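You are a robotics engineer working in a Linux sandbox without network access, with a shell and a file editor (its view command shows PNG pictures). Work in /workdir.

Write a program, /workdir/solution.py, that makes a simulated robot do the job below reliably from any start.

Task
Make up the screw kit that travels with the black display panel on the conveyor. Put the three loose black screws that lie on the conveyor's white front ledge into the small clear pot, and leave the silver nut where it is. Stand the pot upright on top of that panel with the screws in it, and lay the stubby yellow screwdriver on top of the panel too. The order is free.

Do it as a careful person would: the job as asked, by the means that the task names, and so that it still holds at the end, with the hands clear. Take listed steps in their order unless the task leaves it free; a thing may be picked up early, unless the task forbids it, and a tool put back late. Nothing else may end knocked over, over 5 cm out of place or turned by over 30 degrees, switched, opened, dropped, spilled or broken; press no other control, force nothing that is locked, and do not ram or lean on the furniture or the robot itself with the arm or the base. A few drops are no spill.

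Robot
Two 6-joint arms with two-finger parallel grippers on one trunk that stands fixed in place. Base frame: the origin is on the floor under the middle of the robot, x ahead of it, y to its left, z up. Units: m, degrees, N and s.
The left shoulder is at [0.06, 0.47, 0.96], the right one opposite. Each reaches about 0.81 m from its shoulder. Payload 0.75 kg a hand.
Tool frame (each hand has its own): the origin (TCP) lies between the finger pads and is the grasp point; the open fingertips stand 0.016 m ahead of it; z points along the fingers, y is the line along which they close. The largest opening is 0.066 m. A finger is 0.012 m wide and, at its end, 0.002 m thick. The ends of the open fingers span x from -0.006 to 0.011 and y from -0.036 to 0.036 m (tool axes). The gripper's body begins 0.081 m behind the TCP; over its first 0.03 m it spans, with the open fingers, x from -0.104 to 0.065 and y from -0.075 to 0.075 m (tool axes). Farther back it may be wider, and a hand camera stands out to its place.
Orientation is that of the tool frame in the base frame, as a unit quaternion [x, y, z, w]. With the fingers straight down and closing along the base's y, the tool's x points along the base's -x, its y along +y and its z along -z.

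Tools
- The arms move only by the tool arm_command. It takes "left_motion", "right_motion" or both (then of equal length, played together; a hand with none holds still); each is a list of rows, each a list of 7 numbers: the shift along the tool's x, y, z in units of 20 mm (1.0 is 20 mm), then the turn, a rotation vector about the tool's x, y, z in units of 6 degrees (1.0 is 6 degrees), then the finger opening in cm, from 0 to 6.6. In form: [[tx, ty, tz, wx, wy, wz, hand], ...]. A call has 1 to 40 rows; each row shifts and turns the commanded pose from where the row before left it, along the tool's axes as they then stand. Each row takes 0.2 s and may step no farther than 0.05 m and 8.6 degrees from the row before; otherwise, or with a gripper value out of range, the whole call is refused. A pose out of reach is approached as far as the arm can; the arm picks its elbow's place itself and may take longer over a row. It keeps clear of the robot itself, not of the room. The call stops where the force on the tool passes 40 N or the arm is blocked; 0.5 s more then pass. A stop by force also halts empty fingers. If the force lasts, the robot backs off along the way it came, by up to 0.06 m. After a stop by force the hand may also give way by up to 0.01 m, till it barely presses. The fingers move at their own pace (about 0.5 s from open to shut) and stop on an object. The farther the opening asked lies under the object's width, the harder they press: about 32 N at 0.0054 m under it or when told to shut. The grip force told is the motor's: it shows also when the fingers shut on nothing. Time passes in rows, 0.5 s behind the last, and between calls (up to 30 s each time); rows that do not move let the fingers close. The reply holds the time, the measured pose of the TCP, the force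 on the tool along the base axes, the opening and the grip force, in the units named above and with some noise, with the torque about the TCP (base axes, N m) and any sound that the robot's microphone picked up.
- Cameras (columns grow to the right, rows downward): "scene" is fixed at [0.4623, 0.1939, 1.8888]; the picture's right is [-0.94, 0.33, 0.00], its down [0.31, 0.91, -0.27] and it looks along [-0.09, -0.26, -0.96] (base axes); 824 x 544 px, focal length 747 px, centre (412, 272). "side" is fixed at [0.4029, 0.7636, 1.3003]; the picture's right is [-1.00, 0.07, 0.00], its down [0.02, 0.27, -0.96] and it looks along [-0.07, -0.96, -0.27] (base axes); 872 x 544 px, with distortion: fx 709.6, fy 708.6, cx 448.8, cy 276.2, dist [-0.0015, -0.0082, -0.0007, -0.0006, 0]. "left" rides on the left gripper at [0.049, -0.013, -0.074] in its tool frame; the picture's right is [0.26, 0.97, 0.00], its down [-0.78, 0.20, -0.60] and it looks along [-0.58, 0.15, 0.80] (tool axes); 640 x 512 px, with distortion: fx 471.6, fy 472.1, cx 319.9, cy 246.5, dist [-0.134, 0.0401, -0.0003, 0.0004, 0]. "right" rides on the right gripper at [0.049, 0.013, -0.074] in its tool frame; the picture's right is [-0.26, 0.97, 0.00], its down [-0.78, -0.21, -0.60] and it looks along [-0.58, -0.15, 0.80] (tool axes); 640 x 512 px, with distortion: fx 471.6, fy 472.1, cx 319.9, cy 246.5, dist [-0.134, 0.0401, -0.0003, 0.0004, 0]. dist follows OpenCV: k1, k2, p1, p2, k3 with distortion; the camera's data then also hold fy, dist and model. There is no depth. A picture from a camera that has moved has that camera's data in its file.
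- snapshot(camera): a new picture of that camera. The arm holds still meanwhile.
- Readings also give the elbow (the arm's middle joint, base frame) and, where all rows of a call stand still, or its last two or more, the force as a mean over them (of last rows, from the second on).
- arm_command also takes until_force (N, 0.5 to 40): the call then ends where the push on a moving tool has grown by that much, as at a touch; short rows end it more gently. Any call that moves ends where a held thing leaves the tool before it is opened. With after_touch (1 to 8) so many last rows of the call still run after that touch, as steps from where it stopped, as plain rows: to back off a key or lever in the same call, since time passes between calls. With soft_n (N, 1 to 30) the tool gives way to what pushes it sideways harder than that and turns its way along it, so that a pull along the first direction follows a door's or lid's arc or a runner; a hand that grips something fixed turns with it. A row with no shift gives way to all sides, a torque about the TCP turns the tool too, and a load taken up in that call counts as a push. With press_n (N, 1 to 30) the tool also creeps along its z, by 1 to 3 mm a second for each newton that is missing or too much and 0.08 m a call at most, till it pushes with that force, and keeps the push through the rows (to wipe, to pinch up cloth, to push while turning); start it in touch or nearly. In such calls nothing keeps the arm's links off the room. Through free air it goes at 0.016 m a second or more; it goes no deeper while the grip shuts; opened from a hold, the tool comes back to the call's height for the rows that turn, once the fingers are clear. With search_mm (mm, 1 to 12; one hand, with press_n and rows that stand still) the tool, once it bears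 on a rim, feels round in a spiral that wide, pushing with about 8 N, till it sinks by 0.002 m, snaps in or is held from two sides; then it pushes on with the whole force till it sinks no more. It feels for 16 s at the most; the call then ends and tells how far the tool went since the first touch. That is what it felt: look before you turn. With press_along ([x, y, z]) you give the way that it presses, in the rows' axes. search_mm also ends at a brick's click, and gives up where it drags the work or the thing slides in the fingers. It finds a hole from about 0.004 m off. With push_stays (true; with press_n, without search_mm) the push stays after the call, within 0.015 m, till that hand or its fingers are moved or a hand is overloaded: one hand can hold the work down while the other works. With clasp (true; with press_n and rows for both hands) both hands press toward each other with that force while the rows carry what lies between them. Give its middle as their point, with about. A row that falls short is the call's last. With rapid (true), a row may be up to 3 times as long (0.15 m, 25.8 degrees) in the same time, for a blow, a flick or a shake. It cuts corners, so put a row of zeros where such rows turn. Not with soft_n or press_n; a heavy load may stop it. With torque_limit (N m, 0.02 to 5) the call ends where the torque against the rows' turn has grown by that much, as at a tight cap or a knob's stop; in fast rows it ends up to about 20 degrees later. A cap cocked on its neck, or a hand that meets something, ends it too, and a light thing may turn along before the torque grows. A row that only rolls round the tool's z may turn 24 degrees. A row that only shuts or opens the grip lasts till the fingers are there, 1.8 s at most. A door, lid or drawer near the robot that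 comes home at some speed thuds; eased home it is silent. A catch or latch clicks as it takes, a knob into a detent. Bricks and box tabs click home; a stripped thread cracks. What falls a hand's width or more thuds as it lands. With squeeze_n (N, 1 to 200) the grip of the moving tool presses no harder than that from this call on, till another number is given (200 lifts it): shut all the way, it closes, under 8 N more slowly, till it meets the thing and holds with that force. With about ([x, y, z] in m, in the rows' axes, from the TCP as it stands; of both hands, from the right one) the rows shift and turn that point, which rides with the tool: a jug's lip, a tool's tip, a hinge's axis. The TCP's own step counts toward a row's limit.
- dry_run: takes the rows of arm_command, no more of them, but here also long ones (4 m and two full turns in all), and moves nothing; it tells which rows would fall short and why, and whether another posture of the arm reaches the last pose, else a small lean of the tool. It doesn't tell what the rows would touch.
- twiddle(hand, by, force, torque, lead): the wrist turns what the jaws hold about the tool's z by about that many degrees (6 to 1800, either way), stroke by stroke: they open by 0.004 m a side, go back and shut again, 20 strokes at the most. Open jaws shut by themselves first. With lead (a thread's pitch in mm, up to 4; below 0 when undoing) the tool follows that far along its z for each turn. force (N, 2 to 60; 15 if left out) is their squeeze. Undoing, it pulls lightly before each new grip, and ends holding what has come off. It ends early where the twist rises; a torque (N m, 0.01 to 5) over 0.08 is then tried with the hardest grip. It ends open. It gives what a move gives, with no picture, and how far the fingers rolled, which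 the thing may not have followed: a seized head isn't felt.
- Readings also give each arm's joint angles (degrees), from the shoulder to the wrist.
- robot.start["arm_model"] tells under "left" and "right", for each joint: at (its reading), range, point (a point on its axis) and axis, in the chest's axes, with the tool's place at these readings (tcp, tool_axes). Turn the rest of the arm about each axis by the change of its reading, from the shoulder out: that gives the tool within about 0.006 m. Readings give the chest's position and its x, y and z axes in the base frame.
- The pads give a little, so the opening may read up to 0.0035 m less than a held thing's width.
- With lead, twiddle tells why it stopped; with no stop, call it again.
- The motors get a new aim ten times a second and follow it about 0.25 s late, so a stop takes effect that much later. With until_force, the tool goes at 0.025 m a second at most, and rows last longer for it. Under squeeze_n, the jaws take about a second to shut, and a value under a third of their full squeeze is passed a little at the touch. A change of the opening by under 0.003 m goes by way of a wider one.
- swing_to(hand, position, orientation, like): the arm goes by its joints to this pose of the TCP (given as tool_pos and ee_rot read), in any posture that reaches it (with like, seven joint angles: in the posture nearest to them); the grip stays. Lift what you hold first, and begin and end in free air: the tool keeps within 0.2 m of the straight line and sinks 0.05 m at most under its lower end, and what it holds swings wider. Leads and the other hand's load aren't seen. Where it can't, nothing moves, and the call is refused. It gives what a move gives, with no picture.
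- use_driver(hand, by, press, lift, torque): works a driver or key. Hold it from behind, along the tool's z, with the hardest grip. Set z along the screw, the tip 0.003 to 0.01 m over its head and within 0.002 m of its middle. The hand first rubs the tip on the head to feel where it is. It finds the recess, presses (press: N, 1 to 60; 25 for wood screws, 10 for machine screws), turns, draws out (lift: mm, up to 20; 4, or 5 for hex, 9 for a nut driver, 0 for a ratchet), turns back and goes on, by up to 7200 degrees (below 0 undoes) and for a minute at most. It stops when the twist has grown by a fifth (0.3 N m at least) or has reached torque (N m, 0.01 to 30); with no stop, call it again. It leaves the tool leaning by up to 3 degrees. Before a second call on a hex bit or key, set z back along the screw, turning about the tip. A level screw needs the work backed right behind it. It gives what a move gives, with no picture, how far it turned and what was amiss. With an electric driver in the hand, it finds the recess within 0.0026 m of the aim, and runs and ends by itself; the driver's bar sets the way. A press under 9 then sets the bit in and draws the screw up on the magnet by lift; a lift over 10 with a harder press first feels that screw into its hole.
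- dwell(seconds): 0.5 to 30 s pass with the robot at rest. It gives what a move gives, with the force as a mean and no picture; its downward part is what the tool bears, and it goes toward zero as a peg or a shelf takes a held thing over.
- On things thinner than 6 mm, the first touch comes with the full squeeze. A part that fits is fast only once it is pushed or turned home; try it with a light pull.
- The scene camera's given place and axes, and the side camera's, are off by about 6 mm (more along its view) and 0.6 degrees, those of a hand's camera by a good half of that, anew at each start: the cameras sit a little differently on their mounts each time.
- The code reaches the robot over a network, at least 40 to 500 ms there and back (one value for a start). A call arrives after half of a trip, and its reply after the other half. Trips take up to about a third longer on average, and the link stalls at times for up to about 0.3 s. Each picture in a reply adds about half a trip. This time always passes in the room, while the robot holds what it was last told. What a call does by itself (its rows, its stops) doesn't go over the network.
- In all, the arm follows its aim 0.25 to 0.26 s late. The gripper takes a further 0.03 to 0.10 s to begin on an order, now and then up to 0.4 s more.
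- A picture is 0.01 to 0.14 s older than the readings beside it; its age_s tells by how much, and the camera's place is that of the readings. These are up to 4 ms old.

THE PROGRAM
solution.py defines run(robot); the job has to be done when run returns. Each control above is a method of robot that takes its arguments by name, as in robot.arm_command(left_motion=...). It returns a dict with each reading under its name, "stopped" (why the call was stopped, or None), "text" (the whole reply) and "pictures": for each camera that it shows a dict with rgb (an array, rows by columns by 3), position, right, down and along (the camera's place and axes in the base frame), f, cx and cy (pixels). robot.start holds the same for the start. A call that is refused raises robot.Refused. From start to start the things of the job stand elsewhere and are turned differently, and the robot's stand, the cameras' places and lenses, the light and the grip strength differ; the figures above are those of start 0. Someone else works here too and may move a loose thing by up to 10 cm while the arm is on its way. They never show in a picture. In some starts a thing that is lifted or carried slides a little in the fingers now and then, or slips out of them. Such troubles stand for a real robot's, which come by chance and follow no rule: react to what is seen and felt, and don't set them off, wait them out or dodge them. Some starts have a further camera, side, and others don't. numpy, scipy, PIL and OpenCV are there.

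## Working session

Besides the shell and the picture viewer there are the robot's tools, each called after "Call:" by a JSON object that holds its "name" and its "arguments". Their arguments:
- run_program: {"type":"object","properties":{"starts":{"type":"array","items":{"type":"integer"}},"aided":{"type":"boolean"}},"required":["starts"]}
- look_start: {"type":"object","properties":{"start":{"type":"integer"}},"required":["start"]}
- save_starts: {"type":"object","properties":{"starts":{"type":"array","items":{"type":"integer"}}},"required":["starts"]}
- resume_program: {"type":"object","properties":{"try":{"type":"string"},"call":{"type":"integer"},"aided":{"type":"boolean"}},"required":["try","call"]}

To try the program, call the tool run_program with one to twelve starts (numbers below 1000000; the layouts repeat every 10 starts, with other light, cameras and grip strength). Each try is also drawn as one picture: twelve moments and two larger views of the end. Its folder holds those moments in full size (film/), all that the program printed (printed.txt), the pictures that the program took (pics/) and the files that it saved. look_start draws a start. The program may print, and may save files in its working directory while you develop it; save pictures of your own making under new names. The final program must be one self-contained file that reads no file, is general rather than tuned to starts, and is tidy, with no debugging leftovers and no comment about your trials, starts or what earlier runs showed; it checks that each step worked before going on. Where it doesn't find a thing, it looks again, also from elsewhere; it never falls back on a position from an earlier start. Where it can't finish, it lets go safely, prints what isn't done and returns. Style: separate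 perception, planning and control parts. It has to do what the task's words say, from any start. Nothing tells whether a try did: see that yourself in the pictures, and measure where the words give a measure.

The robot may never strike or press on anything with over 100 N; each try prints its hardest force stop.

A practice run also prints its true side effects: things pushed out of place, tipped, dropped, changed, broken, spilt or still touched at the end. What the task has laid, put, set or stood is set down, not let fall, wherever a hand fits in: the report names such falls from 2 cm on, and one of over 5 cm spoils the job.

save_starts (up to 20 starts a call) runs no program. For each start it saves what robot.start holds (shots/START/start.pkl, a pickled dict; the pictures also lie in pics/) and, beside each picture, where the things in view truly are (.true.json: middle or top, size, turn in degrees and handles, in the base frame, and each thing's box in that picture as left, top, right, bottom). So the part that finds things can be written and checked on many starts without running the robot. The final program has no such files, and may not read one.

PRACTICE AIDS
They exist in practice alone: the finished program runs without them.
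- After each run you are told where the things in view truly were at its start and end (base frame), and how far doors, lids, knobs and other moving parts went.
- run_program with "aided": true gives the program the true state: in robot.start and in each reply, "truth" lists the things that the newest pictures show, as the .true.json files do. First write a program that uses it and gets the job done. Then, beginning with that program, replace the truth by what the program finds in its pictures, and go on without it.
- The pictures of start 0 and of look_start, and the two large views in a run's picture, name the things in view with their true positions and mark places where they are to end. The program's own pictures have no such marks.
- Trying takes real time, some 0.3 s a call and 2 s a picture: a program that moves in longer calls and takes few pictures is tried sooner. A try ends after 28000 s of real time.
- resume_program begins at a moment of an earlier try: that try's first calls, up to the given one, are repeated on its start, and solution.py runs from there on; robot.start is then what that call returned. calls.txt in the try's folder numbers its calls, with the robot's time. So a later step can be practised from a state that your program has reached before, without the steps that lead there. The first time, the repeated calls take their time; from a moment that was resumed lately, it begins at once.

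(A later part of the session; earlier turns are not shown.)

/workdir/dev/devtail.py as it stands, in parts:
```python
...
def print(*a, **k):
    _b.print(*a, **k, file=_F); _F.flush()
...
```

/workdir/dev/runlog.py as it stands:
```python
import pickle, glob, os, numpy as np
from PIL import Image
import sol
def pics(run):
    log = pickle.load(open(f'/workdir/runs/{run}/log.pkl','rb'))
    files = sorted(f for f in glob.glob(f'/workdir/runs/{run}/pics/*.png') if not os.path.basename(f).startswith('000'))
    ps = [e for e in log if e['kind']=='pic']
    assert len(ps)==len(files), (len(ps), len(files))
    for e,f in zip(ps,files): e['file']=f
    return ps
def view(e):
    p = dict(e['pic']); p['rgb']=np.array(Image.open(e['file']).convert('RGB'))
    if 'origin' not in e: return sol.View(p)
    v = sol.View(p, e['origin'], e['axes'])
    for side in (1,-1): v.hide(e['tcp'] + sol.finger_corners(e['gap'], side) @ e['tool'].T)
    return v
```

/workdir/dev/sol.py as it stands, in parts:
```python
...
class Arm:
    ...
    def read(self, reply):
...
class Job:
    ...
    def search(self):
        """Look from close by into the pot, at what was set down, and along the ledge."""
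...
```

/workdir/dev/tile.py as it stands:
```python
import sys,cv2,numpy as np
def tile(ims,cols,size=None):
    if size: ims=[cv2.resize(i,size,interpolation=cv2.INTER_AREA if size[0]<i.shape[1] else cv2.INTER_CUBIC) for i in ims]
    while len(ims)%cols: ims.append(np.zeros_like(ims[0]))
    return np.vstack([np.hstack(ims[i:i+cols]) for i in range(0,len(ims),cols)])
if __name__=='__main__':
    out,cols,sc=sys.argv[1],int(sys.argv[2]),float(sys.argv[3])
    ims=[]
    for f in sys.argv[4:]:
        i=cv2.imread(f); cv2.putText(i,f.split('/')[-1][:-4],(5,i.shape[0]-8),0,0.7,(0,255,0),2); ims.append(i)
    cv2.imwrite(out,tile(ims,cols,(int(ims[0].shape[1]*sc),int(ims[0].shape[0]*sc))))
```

```bash
cd /workdir/dev; cat src/10_perception.py
```

```text
# ======================================================================== perception

def is_panel(floor):
    return floor > (LEDGE_Z + PANEL_Z) / 2


@dataclass(eq=False)
class Thing:
    """A loose thing: a point on it, the height of what bears it, and the way its tip points."""
    kind: str
    point: np.ndarray
    floor: float
    angle: float = 0.0
    on_end: bool = False

    @property
    def spine(self):
        """Points along the thing's length; only the screwdriver needs more than one."""
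        reaches = np.linspace(-0.02, DRIVER_TIP_REACH, 7) if self.kind == DRIVER else [0.0]
        return np.array([self.point + reach * heading(self.angle) for reach in reaches])

    def set_on(self, spot):
        """The same thing, borne at that point of a surface."""
        return replace(self, point=spot + (self.point[2] - self.floor) * UP, floor=spot[2])

    def surroundings(self, reach):
        return Patch(at_height(self.point, self.floor), reach, reach)


@dataclass
class Patch:
    """A level rectangle of a surface; `half_x` runs along the heading `angle`."""
    centre: np.ndarray
    half_x: float
    half_y: float
    angle: float = 0.0

    def grid(self, step, height=0.0, margin=0.0):
        return level_grid(self.centre + height * UP, self.half_x + margin, self.half_y + margin,
                          step, self.angle)

    def shifted(self, offset):
        return replace(self, centre=self.centre + offset)

    def inset(self, points):
        """How far points lie within the rectangle's edge."""
        local = abs((points - self.centre) @ turn(self.angle * UP))
        return np.minimum(self.half_x - local[..., 0], self.half_y - local[..., 1])


class View:
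    """A picture together with its camera; `blind` marks pixels that the fingers cover."""

    def __init__(self, picture, origin=None, axes=None):
        self.rgb = np.asarray(picture["rgb"], np.float32)
        self.origin = np.asarray(picture["position"], float) if origin is None else origin
        self.axes = camera_axes(picture) if axes is None else axes
        self.focal = np.array([picture["f"], picture.get("fy", picture["f"])])
        self.centre = np.array([picture["cx"], picture["cy"]])
        self.distortion = np.asarray(picture.get("dist", np.zeros(5)), float)
        self.grey = self.rgb.mean(2)
        self.dark = 0.4 * np.percentile(self.grey, 92)
        self.blind = np.zeros(self.grey.shape, np.uint8)

    def project(self, points):
        local = (points - self.origin) @ self.axes
        depth = np.maximum(local[..., 2], 1e-3)
        x, y = local[..., 0] / depth, local[..., 1] / depth
        k1, k2, p1, p2, k3 = self.distortion
        r2 = np.minimum(x * x + y * y, 1.5)
        radial = 1 + r2 * (k1 + r2 * (k2 + r2 * k3))
        bent = np.stack([x * radial + 2 * p1 * x * y + p2 * (r2 + 2 * x * x),
                         y * radial + 2 * p2 * x * y + p1 * (r2 + 2 * y * y)], axis=-1)
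        return np.clip(bent * self.focal + self.centre, -3000, 3000).astype(np.float32)

    def hide(self, corners):
        """Mark the dark body that lies within these corners as blocking the sight."""
        body = np.zeros_like(self.blind)
        cv2.fillConvexPoly(body, cv2.convexHull(self.project(corners).astype(np.int32)), 1)
        labels, count = ndimage.label(body & (self.grey < 1.35 * self.dark))
        if count:
            body = labels == 1 + np.argmax(np.bincount(labels.ravel())[1:])
            self.blind |= cv2.dilate(body.astype(np.uint8), np.ones((5, 5), np.uint8))

    def sample(self, points, image=None):
        """The picture's values at a 2-d array of points, and which of them are in sight."""
        pixels = self.project(points)
        values = cv2.remap(self.rgb if image is None else image, pixels, None, cv2.INTER_LINEAR,
                           borderMode=cv2.BORDER_REPLICATE)
        hidden = cv2.remap(self.blind, pixels, None, cv2.INTER_NEAREST, borderValue=1)
        return values, hidden == 0

    def in_line(self, point, z):
        """The point of that height that lies on the same line of sight."""
        return point + (point - self.origin) * (z - point[2]) / (point - self.origin)[2]

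    def pixel_size(self, point):
        return np.linalg.norm(point - self.origin) / self.focal[0]


def camera_axes(picture):
    axes = np.column_stack([picture["right"], picture["down"], picture["along"]])
    return Rotation.from_matrix(axes).as_matrix()


def level_grid(centre, half_x, half_y, step, angle=0.0):
    """Points of a level plane; rows run along the heading `angle`, columns across it."""
    a = np.arange(-round(half_x / step), round(half_x / step) + 1) * step
    b = np.arange(-round(half_y / step), round(half_y / step) + 1) * step
    return (centre + a[:, None, None] * heading(angle)
            + b[None, :, None] * heading(angle + np.pi / 2))


def blobs(mask, least_pixels):
    """The connected parts of a mask, each as (window, mask within the window)."""
    labels, _ = ndimage.label(mask, np.ones((3, 3)))
    for number, box in enumerate(ndimage.find_objects(labels), 1):
        if np.count_nonzero(labels[box] == number) >= least_pixels:
            pad = max(part.stop - part.start for part in box) // 2 + 3
            window = tuple(slice(max(part.start - pad, 0), part.stop + pad) for part in box)
            yield window, labels[window] == number


def long_axis(points):
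    return np.linalg.svd(points - points.mean(0), full_matrices=False)[2][0]


def find_fingertips(view, gap):
    """The inner front corners of both fingertips, in a view given in the tool frame."""
    corners = []
    for side in (1, -1):
        expected = np.array([FINGER_SECTIONS[0, 2], side * gap / 2, FINGERTIP[2]])
        grid = level_grid(expected, 0.014, 0.014, 0.0001)
        grey = view.sample(grid)[0].mean(2)
        black, white = np.percentile(grey, [2, 85])
        parts = [grid[window][part] for window, part in blobs(grey < (black + white) / 2, 1000)]
        if not parts or black > 0.5 * white:
            return None
        outward = np.array([-1.0, side, 0.0])
        finger = max(parts, key=lambda points: (points @ outward).max())
        corners.append(finger[np.argmin(finger @ outward)])
    span = corners[0] - corners[1]
    if abs(span[1] / gap - 1) > 0.13 or abs(span[0] / gap) > 0.035:
        return None
    return np.array(corners)


def as_lying_screw(points, area, patch):
    """A black spot read as a lying screw: unlike a nut, that is slender with one wider end."""
    axis = long_axis(points)
    along, across = (points - points.mean(0)) @ axis, points @ np.cross(UP, axis)
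    length, width, middle = np.ptp(along), np.ptp(across), (along.max() + along.min()) / 2
    if not (0.016 < length < 0.028 and 0.005 < width < 0.014
            and area < 0.7 * length * width and along.std() > 2.1 * across.std()):
        return None
    head_first = across[along < middle].std() > across[along > middle].std()
    return Thing(SCREW, points.mean(0) + middle * axis, patch.centre[2],
                 bearing(axis if head_first else -axis))


def as_screw_on_end(points, view, patch):
    """A black spot read as a screw on its head, which seems to lean away from the camera.

    It is given like a lying screw that has the middle of its shank where this one stands.
    """
    away = heading(bearing(points.mean(0) - view.origin))
    along, across = (points - points.mean(0)) @ away, points @ np.cross(UP, away)
    head = points.mean(0) + (along.min() + HEAD_RADIUS) * away
    top = view.in_line(at_height(head, patch.centre[2] + SCREW_LENGTH), head[2])
    length = HEAD_RADIUS + max(HEAD_RADIUS, apart(top, head) + SHANK_RADIUS)
    if not (abs(np.ptp(along) - length) < 0.003 and 0.007 < np.ptp(across) < 0.0105):
        return None
    return Thing(SCREW, head - SHANK_SHIFT * heading(patch.angle), patch.centre[2], patch.angle,
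                 on_end=True)


def find_screws(view, patch):
    """Black screws on a lighter ground; a spot that may be read both ways is given twice.

    From close by a second, lighter shade is tried as well, since a head may gleam.
    """
    pixel = view.pixel_size(patch.centre)
    step = np.clip(pixel / 2, 0.00025, 0.0006)
    grid = patch.grid(step, SCREW_AXIS_HEIGHT, SCREW_LENGTH)
    colour, in_sight = view.sample(grid)
    grey = colour.mean(2)
    span = np.ones((int(0.022 / step),) * 2, np.uint8)
    ground = cv2.morphologyEx(cv2.blur(grey, (7, 7)), cv2.MORPH_CLOSE, span)
    shade = grey / np.maximum(ground, 1)
    bright = 0.5 * np.percentile(ground, 90)
    blacks = [ndimage.binary_fill_holes((shade < limit) & in_sight)
              for limit in ([0.5] if pixel > 0.0008 else [0.33, 0.45])]
    screws = []
    for window, part in (blob for black in blacks for blob in blobs(black, 45e-6 / step ** 2)):
        distance = ndimage.distance_transform_edt(~part) * step
        ring = (distance > 0.002) & (distance < 0.004) & in_sight[window]
        if (in_sight[window][distance < 1.5 * step].all() and ring.any()
                and np.percentile(shade[window][part], 40) < 0.38
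                and np.percentile(grey[window][ring], 35) > bright):
            points = grid[window][part]
            screws += [screw for screw in (as_lying_screw(points, len(points) * step ** 2, patch),
                                           as_screw_on_end(points, view, patch))
                       if screw and all(apart(screw.point, other.point) > 0.007
                                        for other in screws if other.on_end == screw.on_end)]
    return [screw for screw in screws if patch.inset(screw.point) > 0]


def pot_outline(view, rims, normals):
    """Where the outline of a pot with each rim centre lies, along each outward normal."""
    drop = view.origin[2] - rims[:, 2:]
    shrink = drop / (drop + POT_HEIGHT)
    feet = rims + (1 - shrink) * (view.origin - rims) * [1, 1, 0]
    rim = rims[:, None] + POT_RIM_RADIUS * normals
    foot = feet[:, None] + POT_FOOT_RADIUS * shrink[:, None] * normals
    return np.where(((rim - foot) * normals).sum(2, keepdims=True) > 0, rim, foot)


def pot_scores(view, grey, rims, reach, filled):
    """For each rim centre, the share of the outline in sight that shows a sharp step in brightness.

    The step is taken over `reach` to either side, and must exceed the change just beyond the
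    outline and along it. A `filled` pot must also be black inside.
    """
    normals = heading(np.linspace(0, 2 * np.pi, 48, endpoint=False))
    outline = pot_outline(view, rims, normals)
    (inner, inner_seen), (outer, outer_seen), (beyond, _) = (
        view.sample(outline + offset * reach * normals, grey) for offset in (-1, 1, 3))
    ahead, behind = (view.sample(outline + offset * reach * np.cross(UP, normals), grey)[0]
                     for offset in (1, -1))
    unrest = np.maximum(abs(np.log(beyond / outer)), 1.3 * abs(np.log(ahead / behind)))
    step = np.clip((abs(np.log(outer / inner)) - unrest) / 0.03, -0.3, 1) * (inner > view.dark)
    seen = inner_seen & outer_seen
    if filled:
        wall = np.median(inner, axis=1, keepdims=True)
        content = view.sample(rims[:, None] + 0.006 * normals - CONTENT_DEPTH * UP, grey)[0]
        step *= (content < 0.5 * wall).mean(1, keepdims=True) > 0.15
        step *= abs(inner - wall) < 0.25 * wall
    else:
        step = np.where(inner < outer, step, np.minimum(step, 0.8)) * (outer > view.dark)
        seen = seen * np.where(outer > view.dark, 1.0, 0.4)
    return (step * seen).sum(1) / np.maximum(seen.sum(1), 0.45 * len(normals))


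def find_pot(view, patch, taken=()):
    """The upright pot, by its faint outline, clear of `taken`; the point is its rim's centre.

    The screen mirrors lights that may pass for a pot, so there its screws must show as well.
    """
    grey = cv2.GaussianBlur(view.grey, (0, 0), 0.8) + 5
    pixel, filled = view.pixel_size(patch.centre + POT_HEIGHT * UP), is_panel(patch.centre[2])
    rims = patch.grid(0.002, POT_HEIGHT).reshape(-1, 3)
    for point in taken:
        rims = rims[apart(rims, point) > POT_RIM_RADIUS]
    coarse = np.concatenate([pot_scores(view, grey, part, max(0.002, 1.5 * pixel), filled)
                             for part in np.array_split(rims, 8)])
    near = []
    for _ in range(3):
        distance = apart(rims, rims[np.argmax(coarse)])
        seed = rims[(distance < 0.005) & (coarse > coarse.max() - 0.1)].mean(0)
        coarse[distance < 0.005] = -1
        near += [level_grid(view.in_line(seed, z), 0.0036, 0.0036, 0.0003).reshape(-1, 3)
                 for z in seed[2] + np.linspace(-0.014, 0.010, 13)]
    near = np.vstack(near)
    fine = pot_scores(view, grey, near, max(0.0005, 1.5 * pixel), filled)
    if fine.max() < (0.62 if patch.half_y > 0.02 else 0.52):
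        return []
    best = (fine > fine.max() - 0.03) & (apart(near, near[np.argmax(fine)]) < 0.006)
    return [Thing(POT, view.in_line(near[best].mean(0), rims[0, 2]), patch.centre[2])]


def find_driver(view, patch):
    """The screwdriver, by the two yellow ends of its handle; the point is in its thickest part."""
    step = 0.0006
    grid = patch.grid(step, HANDLE_RADIUS, 0.04)
    colour, in_sight = view.sample(grid)
    red, green, blue = np.moveaxis(cv2.blur(colour, (3, 3)), -1, 0)
    yellow = (blue < 0.72 * green) & (green > 0.68 * red) & (green < 1.1 * red) & (red > 70)
    spots = [grid[window][part] for window, part in blobs(yellow & in_sight, 12e-6 / step ** 2)]
    for ends in combinations(sorted(spots, key=len, reverse=True)[:8], 2):
        first, second = (end.mean(0) for end in ends)
        middle, angle = (first + second) / 2, bearing(second - first)
        if 0.028 < apart(first, second) < 0.056 and is_handle(view, ends, middle, angle):
            tip_end = max(ends, key=lambda end: tip_signs(view, middle, end))
            angle = bearing(tip_end.mean(0) - middle)
            return [Thing(DRIVER, middle - HANDLE_SETBACK * heading(angle), patch.centre[2], angle)]
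    return []


def is_handle(view, ends, middle, angle):
    """Whether two yellow spots have the size of the handle's ends, with a dark grip between."""
    lengths = [np.ptp(end @ heading(angle)) for end in ends]
    widths = [np.ptp(end @ heading(angle + np.pi / 2)) for end in ends]
    grip, in_sight = view.sample(level_grid(middle, 0.005, 0.008, 0.001, angle))
    yellow = view.sample(np.vstack(ends)[None, ::5])[0]
    stretch = np.linalg.norm(view.origin - middle) / (view.origin - middle)[2]
    return (in_sight.all() and np.median(grip.max(2)) < 0.6 * np.median(yellow.max(2))
            and min(widths) > 0.012 and 0.022 < max(widths) < 0.044 * stretch
            and max(lengths) < 0.027 * stretch)


def tip_signs(view, handle, end):
    """What speaks for the tip being at this end: the collar's width, and a thin line beyond."""
    angle = bearing(end.mean(0) - handle)
    strip = level_grid(handle + 0.05 * heading(angle), 0.012, 0.016, 0.001, angle)
    grey = view.sample(strip)[0].mean(2)
    left, line, right = grey[:, :-12], grey[:, 6:-6], grey[:, 12:]
    contrast = (abs(2 * line - left - right) - abs(left - right)).max(1).mean()
    return contrast / 60 - abs(np.ptp(end @ heading(angle + np.pi / 2)) - COLLAR_WIDTH) / 0.006


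FINDERS = {SCREW: find_screws, POT: find_pot, DRIVER: find_driver}


def find_things(view, patch):
    """All loose things on a patch, without screws in the pot and parts of the screwdriver."""
    drivers = find_driver(view, patch)
    taken = [point for driver in drivers for point in driver.spine]
    pots = find_pot(view, patch, taken)
    taken += [pot.point - depth * UP for pot in pots for depth in (0.0, CONTENT_DEPTH)]
    return drivers + pots + [screw for screw in find_screws(view, patch) if all(
        apart(view.in_line(screw.point, point[2]), point) > POT_FOOT_RADIUS for point in taken)]


def match_for(thing, seen, within):
    """Which of the things seen is the known one; None if none is that near to it."""
    near = [other for other in seen
            if other.kind == thing.kind and apart(other.point, thing.point) < within]
    alike = [other for other in near if other.on_end == thing.on_end]
    return min(alike or near, key=lambda other: apart(other.point, thing.point), default=None)


def black_area_in(view, pot):
    """How much of the pot's floor the screws cover, in a view from straight above."""
    step = 0.00025
    grid = level_grid(pot.point - CONTENT_DEPTH * UP, POT_RIM_RADIUS, POT_RIM_RADIUS, step)
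    grey, radius = view.sample(grid)[0].mean(2), apart(grid, pot.point)
    wall = np.median(grey[(radius > POT_FOOT_RADIUS) & (radius < POT_RIM_RADIUS)])
    return np.count_nonzero((grey < 0.5 * wall) & (radius < POT_FOOT_RADIUS)) * step ** 2


@dataclass
class Conveyor:
    """The ledge, the panel and its screen. Their x leads from the ledge to the panel."""
    ledge: Patch
    panel: Patch
    screen: Patch

    @property
    def inward(self):
        return heading(self.ledge.angle)

    def shifted(self, offset):
        return Conveyor(*(patch.shifted(offset) for patch in (self.ledge, self.panel, self.screen)))

    def ledge_at(self, y):
        """The point of the ledge's middle line that has this y."""
        lengthwise = np.cross(UP, self.inward)
        return self.ledge.centre + lengthwise * (y - self.ledge.centre[1]) / lengthwise[1]


def find_ledge(view):
    """The middle and the heading of the first white band ahead of the robot.

    Its front part counts most, since the panel may hide the rest.
    """
    step, best = 0.002, None
    width = round(LEDGE_WIDTH / step)
    for angle in np.arange(-15, 15.1, 0.5) * DEG:
        grid = level_grid(np.array([0.38, 0.0, LEDGE_Z]), 0.24, 0.4, step, angle)[:, ::4]
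        colour, in_sight = view.sample(grid)
        profile = (colour.min(2) * in_sight).sum(1) / np.maximum(in_sight.sum(1), 10)
        strips = np.lib.stride_tricks.sliding_window_view(profile, width + 7)
        band = (strips[:, 3:width // 3].min(1) + strips[:, 3:width - 4].min(1)) / 2
        rise = band - (strips[:, 0] + strips[:, width - 2:].min(1)) / 2
        front = np.argmax(rise)
        if best is None or rise[front] > best[0]:
            middle = grid[front].mean(0) + (1.5 * step + LEDGE_WIDTH / 2) * heading(angle)
            best = rise[front], middle, angle
    return best[1:] if best[0] > 30 else None


def find_conveyor(view):
    """The ledge, and behind it the black panel with the lighter screen in its frame."""
    ledge = find_ledge(view)
    if ledge is None:
        return None
    middle, angle = ledge
    step = 0.002
    grid = level_grid(at_height(middle + 0.2 * heading(angle), PANEL_Z), 0.17, 0.6, step, angle)
    colour, in_sight = view.sample(grid)
    light = colour.max(2)
    dark = light < 0.36 * np.percentile(light[in_sight], 90)
    darkness = (np.where(dark, 1, -1) * in_sight).astype(np.float32)
    x, y, _ = np.moveaxis(level_grid(np.zeros(3), PANEL_WIDTH / 2 + 0.01,
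                                     PANEL_LENGTH / 2 + 0.01, step), -1, 0)
    body = (abs(x) < PANEL_WIDTH / 2) & (abs(y) < PANEL_LENGTH / 2)
    best = None
    for side in (1, -1):
        offset = side * ((PANEL_LENGTH - SCREEN_LENGTH) / 2 - FRAME_WIDTH)
        screen = (abs(x) < SCREEN_WIDTH / 2) & (abs(y - offset) < SCREEN_LENGTH / 2)
        frame = body & ~screen & (side * (y - offset) > -SCREEN_LENGTH / 2)
        pattern = np.select([frame, body & ~screen], [4, 1], -1).astype(np.float32)
        weight = cv2.matchTemplate(abs(darkness), abs(pattern), cv2.TM_CCORR)
        match = (cv2.matchTemplate(darkness, pattern, cv2.TM_CCORR)
                 / np.maximum(weight, 0.6 * abs(pattern).sum()))
        row, column = np.unravel_index(np.argmax(match), match.shape)
        score = match[row, column]
        if best is None or score > best[0]:
            panel = grid[row + pattern.shape[0] // 2, column + pattern.shape[1] // 2]
            best = score, panel, panel + offset * heading(angle + np.pi / 2)
    if best[0] < 0.5:
        return None
    return Conveyor(Patch(middle, LEDGE_WIDTH / 2, 0.5, angle),
                    Patch(best[1], PANEL_WIDTH / 2, PANEL_LENGTH / 2, angle),
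                    Patch(best[2], SCREEN_WIDTH / 2, SCREEN_LENGTH / 2, angle))
```

```bash
cd /workdir; ls; ls runs 2>/dev/null | tail -30; cat dev/devtail.py; cat dev/show.py; cat dev/build.sh
```

```text
dev
pics
runs
shots
solution.py
start0
022_start145
022_start146
022_start147
022_start148
023_start138
023_start139
023_start140
023_start150
023_start151
023_start152
023_start153
023_start154
023_start155
023_start156
023_start157
023_start159
024_start138
025_start138
026_start138
026_start158
026_start160
026_start161
026_start162
026_start163
026_start164
026_start165
026_start166
026_start167
026_start168
026_start169


# ---- development log
import pickle as _pickle, sys as _sys, builtins as _b
np.set_printoptions(precision=4, suppress=True, linewidth=200)
_run = run
_LOG = []
_F = open('trace.txt', 'w')
def print(*a, **k):
    _b.print(*a, **k, file=_F); _F.flush()
class _Spy:
    def __init__(s, r): s._r = r; s.start = r.start; s.Refused = r.Refused; s.n = 0
    def __getattr__(s, name):
        f = getattr(s._r, name)
        def g(**k):
            r = f(**k)
            if name == 'snapshot':
                print(f'#  pic {s.n} {k["camera"]}'); s.n += 1
                _LOG.append(dict(kind='pic', cam=k['camera'], pic={a: b for a, b in r['pictures'][k['camera']].items() if a != 'rgb'}, truth=r.get('truth')))
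            else:
                _LOG.append(dict(kind=name, args=k, reply={a: b for a, b in r.items() if a != 'pictures'}))
                extra = [l for l in r['text'].split('\n') if not l.startswith(('left', 'right', 'chest', 'time_s'))]
                if extra: print('#  TEXT', r['time_s'], extra)
            return r
        return g
_look = Arm.look
def _l(s):
    v = _look(s); _LOG[-1].update(origin=v.origin, axes=v.axes, tcp=s.tcp, tool=s.axes, gap=s.gap); return v
Arm.look = _l
_move = Arm.move
def _m(s, tcp, attitude=None, *a, **k):
    p = s.tcp
    _move(s, tcp, attitude, *a, **k)
    print(f'~  {s.side[0]} t={_LOG[-1]["reply"]["time_s"]} to {tcp} by {((tcp-p)*1e3).round(1)} err {((s.tcp-tcp)*1e3).round(1)} F {s.force} gap {s.gap}')
Arm.move = _m
_send = Arm.send
def _s(s, rows, **k):
    _send(s, rows, **k)
    if _sys._getframe(1).f_code.co_name != 'move': print(f'~    {_sys._getframe(1).f_code.co_name} tcp {s.tcp} F {s.force} gap {s.gap}')
Arm.send = _s
def _fmt(x):
    if isinstance(x, Thing): return f'{x.kind}{x.point}@{x.angle/DEG:.0f}/f{x.floor:.4f}'
    if isinstance(x, Attitude): return f'att{(x.angles/DEG).round()}'
    if isinstance(x, Choice): return f'[{x.cost:.2f} {_fmt(x.attitude)} {x.tcp}]'
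    if isinstance(x, Handler): return x.arm.side
    if isinstance(x, Job): return f'job n={x.screws_in_pot} A={x.black_in_pot*1e6:.0f}'
    if isinstance(x, Patch): return f'patch{x.centre}'
    if isinstance(x, (list, tuple)): return '(' + ', '.join(map(_fmt, x)) + ')'
    if callable(x) or isinstance(x, (View, Layout, Planner)): return '.'
    return f'{x:.4f}' if isinstance(x, float) else str(x)
def _trace(c, name):
    f = getattr(c, name)
    def g(*a, **k):
        r = f(*a, **k)
        print('>', name, _fmt(a[:1]) if name in ('see', 'count_screws') else _fmt(a[1:]), '->', _fmt(r), _fmt(a[0].layout.things) if name in ('map_scene', 'look_closer') else '')
        return r
    setattr(c, name, g)
for _n in ('see', 'grip'): _trace(Handler, _n)
for _n in ('choose_hand', 'map_scene', 'look_closer', 'count_screws', 'take'): _trace(Job, _n)
def run(robot):
    spy = _Spy(robot)
    for side in ('left', 'right'):
        if side not in spy.start['pictures']: spy.start['pictures'][side] = spy.snapshot(camera=side)['pictures'][side]
    try: _run(spy)
    finally:
        _pickle.dump(_LOG, open('log.pkl', 'wb'))
        for l in open('trace.txt'):
            if l.startswith(('SETBACK', 'Setback', 'Not done', 'Done')): _b.print(l.rstrip()[:200])
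import sys, subprocess
from runlog import pics
# usage: show.py cols scale run:k,k,k run:k ...
files=[]
for a in sys.argv[3:]:
    run,ks=a.split(':'); ps=pics(run)
    for k in ks.split(','):
        if '-' in k[1:]:
            a,b=k.split('-'); files+= [p['file'] for p in ps[int(a):int(b)+1]]
        else: files.append(ps[int(k)]['file'])
subprocess.run(['python3','tile.py','../pics/t.png',sys.argv[1],sys.argv[2]]+files)
cd /workdir/dev; cat src/*.py > sol.py; if [ "$1" = final ]; then cp sol.py ../solution.py; else cat sol.py devtail.py > ../solution.py; fi
```

```bash
cd /workdir/runs/026_start166; ls . pics film | head -100; tail -42 trace.txt | cut -c1-260
```

```text
.:
calls.txt
film
film.png
log.pkl
pics
printed.txt
solution.py
trace.txt

film:
00_0s.png
01_20s.png
02_45s.png
03_74s.png
04_97s.png
05_125s.png
06_154s.png
07_182s.png
08_225s.png
09_282s.png
10_342s.png
11_400s.png

pics:
000_left.json
000_left.png
000_right.json
000_right.png
000_scene.json
000_scene.png
000_side.json
000_side.png
007_scene.json
007_scene.png
010_left.json
010_left.png
013_left.json
013_left.png
017_left.json
017_left.png
027_left.json
027_left.png
030_left.json
030_left.png
057_scene.json
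057_scene.png
060_right.json
060_right.png
063_right.json
063_right.png
071_right.json
071_right.png
075_right.json
075_right.png
080_right.json
080_right.png
083_right.json
083_right.png
087_right.json
087_right.png
089_right.json
089_right.png
092_right.json
092_right.png
100_right.json
100_right.png
105_right.json
105_right.png
109_right.json
109_right.png
116_right.json
116_right.png
121_scene.json
121_scene.png
124_right.json
124_right.png
126_right.json
126_right.png
132_right.json
132_right.png
135_right.json
135_right.png
137_right.json
137_right.png
148_right.json
148_right.png
156_right.json
156_right.png
161_right.json
161_right.png
164_right.json
164_right.png
168_right.json
168_right.png
175_right.json
175_right.png
180_scene.json
180_scene.png
182_right.json
> look_closer (left, pot[ 0.3834 -0.1029  0.93  ]@0/f0.9000, att[-41.  42.   0.]) -> pot[ 0.3803 -0.0883  0.93  ]@0/f0.9000 (pot[ 0.3803 -0.0883  0.93  ]@0/f0.9000, screwdriver[0.5877 0.1514 1.0375]@170/f1.0210)
~  l t=338.1 to [ 0.3796 -0.0878  0.9552] by [ 15.5   3.6 -41.5] err [ 3.8  1.4 -5.2] F [-5.8 16.1 -0.7] gap 0.054
~  l t=339.5 to [ 0.3796 -0.0878  0.9552] by [-3.8 -1.4  5.2] err [-0.7 -1.1 -1.3] F [-5.4 14.3 -4.8] gap 0.054
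#  pic 46 left
> see (left) -> pot[ 0.3835 -0.0886  0.93  ]@0/f0.9000 
~  l t=342.2 to [ 0.3828 -0.0881  0.9552] by [3.9 2.  1. ] err [ 1.   1.3 -0.7] F [-1.2  0.4  0.1] gap 0.054
#  pic 47 left
> see (left) -> pot[ 0.3837 -0.0887  0.93  ]@0/f0.9000 
~  l t=345.7 to [ 0.383  -0.0881  0.9192] by [ -0.8  -0.2 -35.4] err [-1.   0.5  4.5] F [ 2.5 -3.8  5.5] gap 0.054
~    set_fingers tcp [ 0.3819 -0.0881  0.9222] F [-1.5  3.3  4.7] gap 0.0352
> grip (pot[ 0.3803 -0.0883  0.93  ]@0/f0.9000, att[-40.  42.   0.]) -> pot[ 0.3837 -0.0887  0.93  ]@0/f0.9000 
> take (pot[ 0.3834 -0.1029  0.93  ]@0/f0.9000, patch[0.568 0.07  1.021]) -> (left, pot[ 0.3837 -0.0887  0.93  ]@0/f0.9000, [1.47 att[-40.  42.   0.] [ 0.3819 -0.0881  0.9222]], [1.72 att[-25.  42.   0.] [0.5441 0.0649 1.0432]]) 
~  l t=349.3 to [ 0.3819 -0.0881  0.9702] by [ 0.  0. 48.] err [ -1.7   0.1 -19.8] F [-1.   0.8 -8.4] gap 0.0352
~  l t=350.7 to [ 0.3819 -0.0881  0.9702] by [ 1.7 -0.1 19.8] err [-1.7 -0.9 -1. ] F [  9.8 -24.4   1.8] gap 0.0352
~  l t=353.1 to [0.3669 0.0649 0.9702] by [-13.3 153.9   1. ] err [-1.8  1.8  8.1] F [  7.3 -14.6  -0.7] gap 0.0352
~  l t=354.5 to [0.3669 0.0649 0.9702] by [ 1.8 -1.8 -8.1] err [0.3 0.3 5. ] F [-0.6 -0.4  5.8] gap 0.0352
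~  l t=356.7 to [0.3669 0.0649 1.0712] by [-0.3 -0.3 96. ] err [ 0.5 -0.  -3.7] F [ 1.6 -2.3 -5. ] gap 0.0344
~  l t=359.3 to [0.5441 0.0649 1.0712] by [176.7   0.    3.7] err [ 5.7  1.9 -9.2] F [-17.   15.9  -9.7] gap 0.0344
~  l t=360.7 to [0.5441 0.0649 1.0712] by [-5.7 -1.9  9.2] err [ 0.8  1.2 -7.7] F [ 1.1  0.2 -8.2] gap 0.0344
~  l t=362.5 to [0.5449 0.0661 1.0472] by [  0.    0.  -16.3] err [-0.2 -2.7  2.2] F [ 19.8 -17.4   6.3] gap 0.0344
~    touch_down tcp [0.5447 0.0632 1.0478] F [ 19.5 -16.8   6.9] gap 0.0344
~    touch_down tcp [0.5447 0.063  1.0476] F [ 15.8 -13.6   4.4] gap 0.0344
~    touch_down tcp [0.544  0.0623 1.0469] F [ 18.  -16.2   5.8] gap 0.0344
~    touch_down tcp [0.5439 0.0619 1.0451] F [ 16.4 -15.2   5.2] gap 0.0344
~    touch_down tcp [0.5438 0.0623 1.0423] F [ 18.3 -18.3   6.5] gap 0.0344
~    touch_down tcp [0.5439 0.0622 1.0424] F [ 15.6 -14.3   5.4] gap 0.0344
~    touch_down tcp [0.5439 0.0622 1.0423] F [ 18.9 -17.7   6.4] gap 0.0344
~    touch_down tcp [0.544  0.0622 1.0422] F [ 16.3 -15.5   6.9] gap 0.0344
~    touch_down tcp [0.5439 0.0625 1.0423] F [ 18.4 -17.7   7.6] gap 0.0344
~    touch_down tcp [0.5421 0.0639 1.0426] F [-6.   6.3 -8.4] gap 0.0344
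~    set_fingers tcp [0.5419 0.0637 1.0441] F [-5.9  4.9 -7.3] gap 0.0408
~    set_fingers tcp [0.5426 0.0641 1.0449] F [ 3.4 -2.7 -0.9] gap 0.0536
~  l t=377.5 to [0.5185 0.0754 1.1147] by [-24.1  11.3  69.8] err [ 0.8 -0.5  5.9] F [ 0.3  0.8 -8.5] gap 0.0536
~  l t=382.2 to [0.2601 0.4699 1.1   ] by [-259.2  395.   -20.6] err [-1.6  1.5 10.1] F [ 9.7 -1.2  5.8] gap 0.0656
#  pic 48 scene
> map_scene () -> None (screwdriver[0.5908 0.1368 1.0375]@170/f1.0210)
> choose_hand (.) -> (left, ([0.93 att[-15.  43.   0.] [0.5166 0.0727 1.094 ]])) 
~  l t=391.6 to [0.5166 0.0727 1.094 ] by [ 258.3 -398.6  -16. ] err [-5.3 -3.7 -1.9] F [-15.   15.3  -7.8] gap 0.0656
~  l t=393.0 to [0.5166 0.0727 1.094 ] by [5.3 3.7 1.9] err [-1.  -0.4 -2.2] F [-14.2  16.9  -9.1] gap 0.0656
#  pic 49 left
~  l t=398.8 to [0.2601 0.4699 1.1   ] by [-255.8  398.5    7.9] err [-3.1 -0.8 -0.3] F [10.4 -1.4  6.8] gap 0.0656
Done: the pot with the screws and the screwdriver are on the panel
```

```bash
cd /workdir/dev; python3 show.py 2 0.9 026_start166:-3,-2,-1; ls ../runs/026_start166/film
```

```text
00_0s.png
01_20s.png
02_45s.png
03_74s.png
04_97s.png
05_125s.png
06_154s.png
07_182s.png
08_225s.png
09_282s.png
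10_342s.png
11_400s.png
```

View /workdir/pics/t.png

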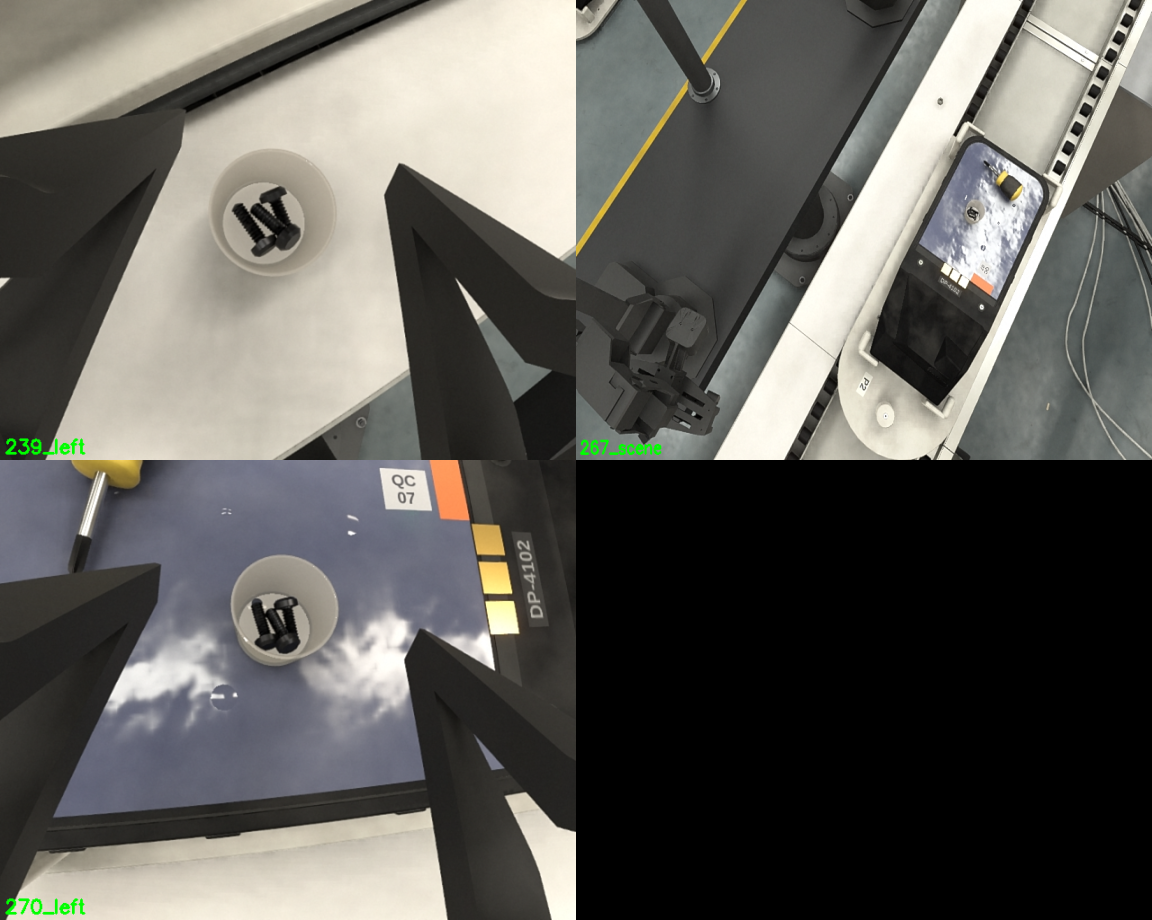

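View /workdir/runs/026_start166/film.png

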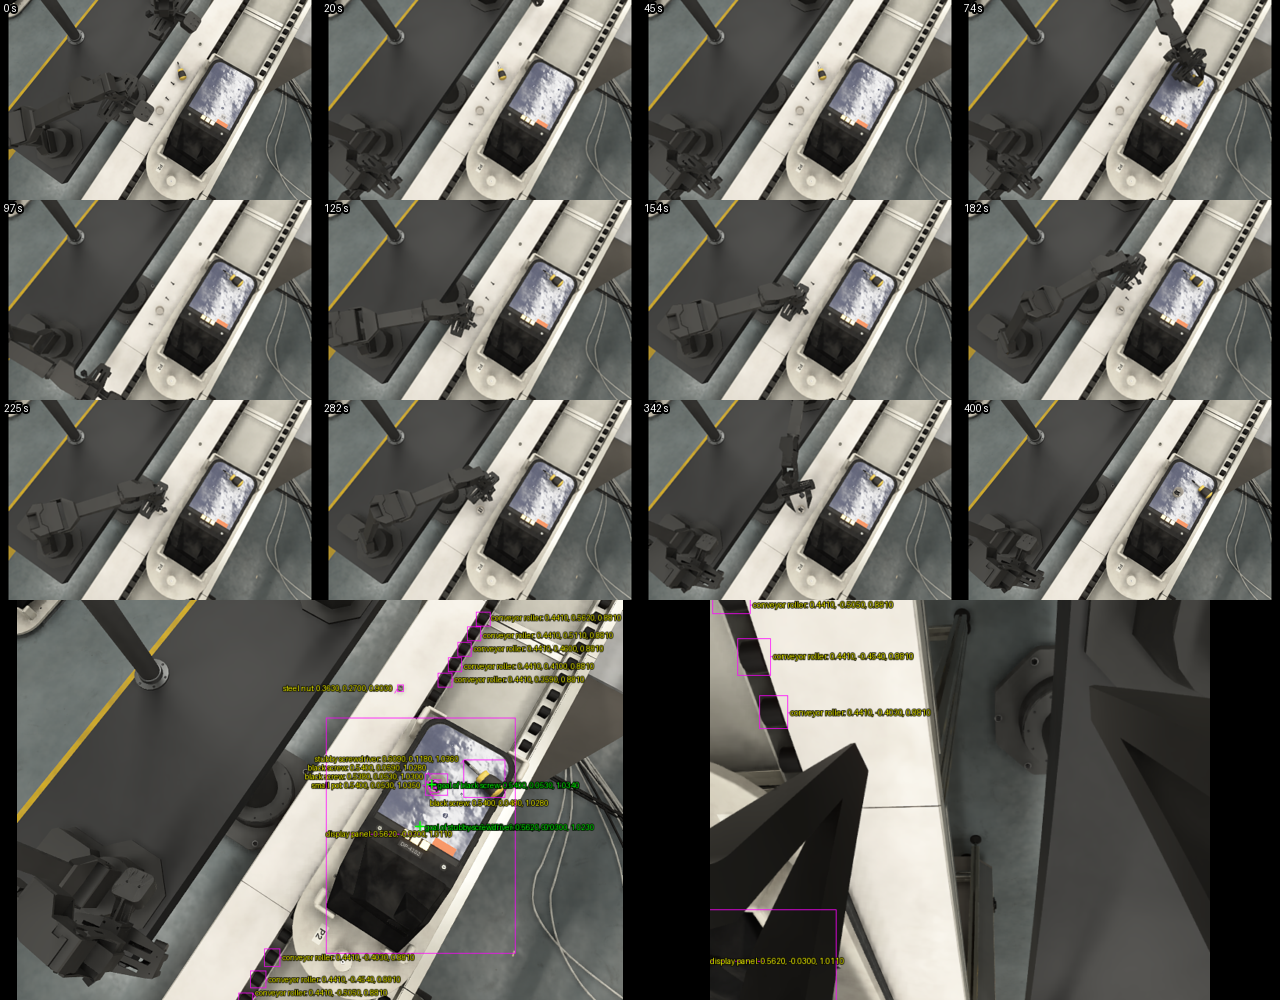

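```bash
cd /workdir/dev; cat runlog.py; cat ../runs/026_start166/printed.txt; tail -5 ../runs/026_start166/calls.txt | cut -c1-200; echo; grep -n "map_scene" ../runs/023_start152/trace.txt | tail -3 | cut -c1-250; tail -30 ../runs/023_start152/trace.txt | cut -c1-200
```

```text
import pickle, glob, os, numpy as np
from PIL import Image
import sol
def pics(run):
    log = pickle.load(open(f'/workdir/runs/{run}/log.pkl','rb'))
    files = sorted(f for f in glob.glob(f'/workdir/runs/{run}/pics/*.png') if not os.path.basename(f).startswith('000'))
    ps = [e for e in log if e['kind']=='pic']
    assert len(ps)==len(files), (len(ps), len(files))
    for e,f in zip(ps,files): e['file']=f
    return ps
def view(e):
    p = dict(e['pic']); p['rgb']=np.array(Image.open(e['file']).convert('RGB'))
    if 'origin' not in e: return sol.View(p)
    v = sol.View(p, e['origin'], e['axes'])
    for side in (1,-1): v.hide(e['tcp'] + sol.finger_corners(e['gap'], side) @ e['tool'].T)
    return v
Done: the pot with the screws and the screwdriver are on the panel
229 391.6 s arm_command
230 393.0 s arm_command
231 393.3 s snapshot
232 398.8 s arm_command
233 399.9 s swing_to

156:> map_scene () -> None (screwdriver[0.5056 0.2231 1.0375]@-178/f1.0210, pot[ 0.3185 -0.0328  0.93  ]@0/f0.9000, screw[ 0.3068 -0.0863  0.9035]@12/f0.9000)
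202:> map_scene () -> None (screwdriver[0.5056 0.2231 1.0375]@-178/f1.0210, pot[ 0.3183 -0.0322  0.93  ]@0/f0.9000)
234:> map_scene () -> None (pot[0.4805 0.1353 1.051 ]@0/f1.0210, screwdriver[0.5507 0.2391 1.0375]@159/f1.0210)
> look_closer (left, pot[ 0.3183 -0.0322  0.93  ]@0/f0.9000, att[-33.  24.   0.]) -> pot[ 0.3289 -0.0305  0.93  ]@0/f0.9000 (pot[ 0.3289 -0.0305  0.93  ]@0/f0.9000, screwdriver[0.5162 0.2248 1.0375]@-
~  l t=319.8 to [ 0.3264 -0.0289  0.9586] by [ 17.1   2.  -31.9] err [3.1 0.2 3.8] F [ 1.1 -5.2  7.3] gap 0.0536
~  l t=321.3 to [ 0.3264 -0.0289  0.9586] by [-3.1 -0.2 -3.8] err [ 2.9  1.3 -0.5] F [  4.9 -10.    6. ] gap 0.0536
~  l t=322.9 to [ 0.3264 -0.0289  0.9586] by [-2.9 -1.3  0.5] err [-0.6 -0.  -1.2] F [-0.8  4.  -2.4] gap 0.0536
#  pic 40 left
> see (left) -> pot[ 0.3276 -0.0302  0.93  ]@0/f0.9000 
~  l t=326.4 to [ 0.325  -0.0286  0.9226] by [ -0.5  -0.7 -35. ] err [-0.8  0.5  0.4] F [ 2.1 -5.1  6.5] gap 0.0536
~    set_fingers tcp [ 0.3241 -0.0281  0.9221] F [-1.7  0.8  6. ] gap 0.034
> grip (pot[ 0.3289 -0.0305  0.93  ]@0/f0.9000, att[-32.  24.   0.]) -> pot[ 0.3276 -0.0302  0.93  ]@0/f0.9000 
> take (pot[ 0.3183 -0.0322  0.93  ]@0/f0.9000, patch[0.4994 0.157  1.021 ]) -> (left, pot[ 0.3276 -0.0302  0.93  ]@0/f0.9000, [0.49 att[-32.  24.   0.] [ 0.3241 -0.0281  0.9221]], [0.84 att[-17.  24.
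~  l t=330.1 to [ 0.3241 -0.0281  0.9701] by [ 0.  0. 48.] err [ -0.3   0.9 -17.9] F [-0.6  3.2 -9.4] gap 0.034
~  l t=331.7 to [ 0.3241 -0.0281  0.9701] by [ 0.3 -0.9 17.9] err [-0.5  0.3 -0. ] F [ 1.   0.3 -7.8] gap 0.034
~  l t=334.5 to [0.3118 0.1398 0.9701] by [-11.8 167.6   0. ] err [-1.5  0.1  8.6] F [  8.8 -14.2   2.6] gap 0.034
~  l t=336.1 to [0.3118 0.1398 0.9701] by [ 1.5 -0.1 -8.6] err [-1.5 -0.2  3.4] F [ 2.  -2.7  8.1] gap 0.034
~  l t=338.2 to [0.3118 0.1398 1.0711] by [ 1.5  0.2 97.6] err [ 1.4  1.1 -4.8] F [ -0.6   0.8 -10.7] gap 0.034
~  l t=341.0 to [0.4869 0.1398 1.0711] by [173.7  -1.1   4.8] err [ 1.5  0.5 -4.3] F [-17.8  15.5 -10.5] gap 0.034
~  l t=342.6 to [0.4869 0.1398 1.0571] by [-1.5 -0.5 -9.7] err [ 1.4 -1.9 -4.2] F [ 18.7 -17.8   7.8] gap 0.034
~  l t=344.1 to [0.4883 0.1379 1.0471] by [ 0.   0.  -5.8] err [ 0.  -0.5  0.2] F [ 20.6 -17.1   7.4] gap 0.034
~    touch_down tcp [0.4882 0.1373 1.0455] F [ 19.9 -16.5   8.4] gap 0.034
~    touch_down tcp [0.4872 0.1377 1.0438] F [ 19.1 -16.8   7.4] gap 0.034
~    touch_down tcp [0.4876 0.1373 1.0436] F [ 19.7 -16.    8.2] gap 0.034
~    touch_down tcp [0.487  0.1378 1.0436] F [ 18.5 -16.8   8.3] gap 0.034
~    touch_down tcp [0.487  0.1383 1.0435] F [ 3.2 -2.1 -3.9] gap 0.034
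~    set_fingers tcp [0.4868 0.1386 1.0439] F [ 2.6 -1.6 -4.2] gap 0.04
~    set_fingers tcp [0.4867 0.1386 1.0445] F [ 1.4 -0.8 -5. ] gap 0.054
~  l t=355.5 to [0.471  0.1433 1.121 ] by [-15.7   4.7  76.5] err [-1.2 -0.4 -0.7] F [-17.3  16.8 -16.2] gap 0.054
~  l t=359.9 to [0.2599 0.4698 1.1   ] by [-209.9  326.9  -20.3] err [-4.3  1.   5.8] F [11.1 -1.   8.1] gap 0.0659
#  pic 41 scene
> map_scene () -> None (pot[0.4805 0.1353 1.051 ]@0/f1.0210, screwdriver[0.5507 0.2391 1.0375]@159/f1.0210)
Done: the pot with the screws and the screwdriver are on the panel
```

```bash
cd /workdir/dev; cat > h6.py <<'E'
import glob,re,numpy as np
out=[]
for f in sorted(glob.glob('/workdir/runs/0[12]*/trace.txt')):
    L=open(f).read().split('\n'); exp=None
    for i,l in enumerate(L):
        if l.startswith('> take') and 'patch' in l and '-> (' in l:
            m=re.findall(r'\[\s*([-\d.]+)\s+([-\d.]+)\s+([-\d.]+)\s*\]\]',l)
            if not m: continue
            exp=float(m[-1][2]); kind=l.split('(')[1].split('[')[0]
        elif exp and 'set_fingers' in l and 'touch_down' in L[i-1]:
            z=float(re.search(r'tcp \[(.*?)\]',L[i-1]).group(1).split()[2])
            out.append((round((z-exp)*1e3,1),kind,f.split('/')[3],exp)); exp=None
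        elif l.startswith('Setback'): exp=None
for k in ('pot','screwdriver'):
    o=sorted(x for x in out if x[1]==k); print(k,len(o),np.std([x[0] for x in o]),o[:4],o[-6:],sep='\n ')
E
python3 h6.py
```

```text
pot
 102
 1.3824714870599104
 [(-5.1, 'pot', '023_start150', 1.0407), (-4.1, 'pot', '019_start121', 1.0392), (-3.9, 'pot', '026_start161', 1.0417), (-3.6, 'pot', '020_start131', 1.0392)]
 [(0.9, 'pot', '011_start42', 1.0402), (0.9, 'pot', '011_start55', 1.0388), (0.9, 'pot', '026_start164', 1.0416), (1.1, 'pot', '023_start155', 1.0425), (1.5, 'pot', '013_start106', 0.9124), (2.1, 'pot', '013_start116', 1.0346)]
screwdriver
 89
 2.305126215160402
 [(-3.9, 'screwdriver', '011_start46', 1.0344), (-3.8, 'screwdriver', '013_start106', 1.0368), (-3.8, 'screwdriver', '013_start116', 1.0372), (-3.8, 'screwdriver', '020_start126', 1.0382)]
 [(3.4, 'screwdriver', '019_start299', 1.0378), (3.8, 'screwdriver', '023_start159', 1.041), (4.8, 'screwdriver', '023_start139', 1.0394), (4.9, 'screwdriver', '022_start139', 1.0399), (5.6, 'screwdriver', '011_start49', 1.0399), (5.8, 'screwdriver', '026_start169', 1.0399)]
```

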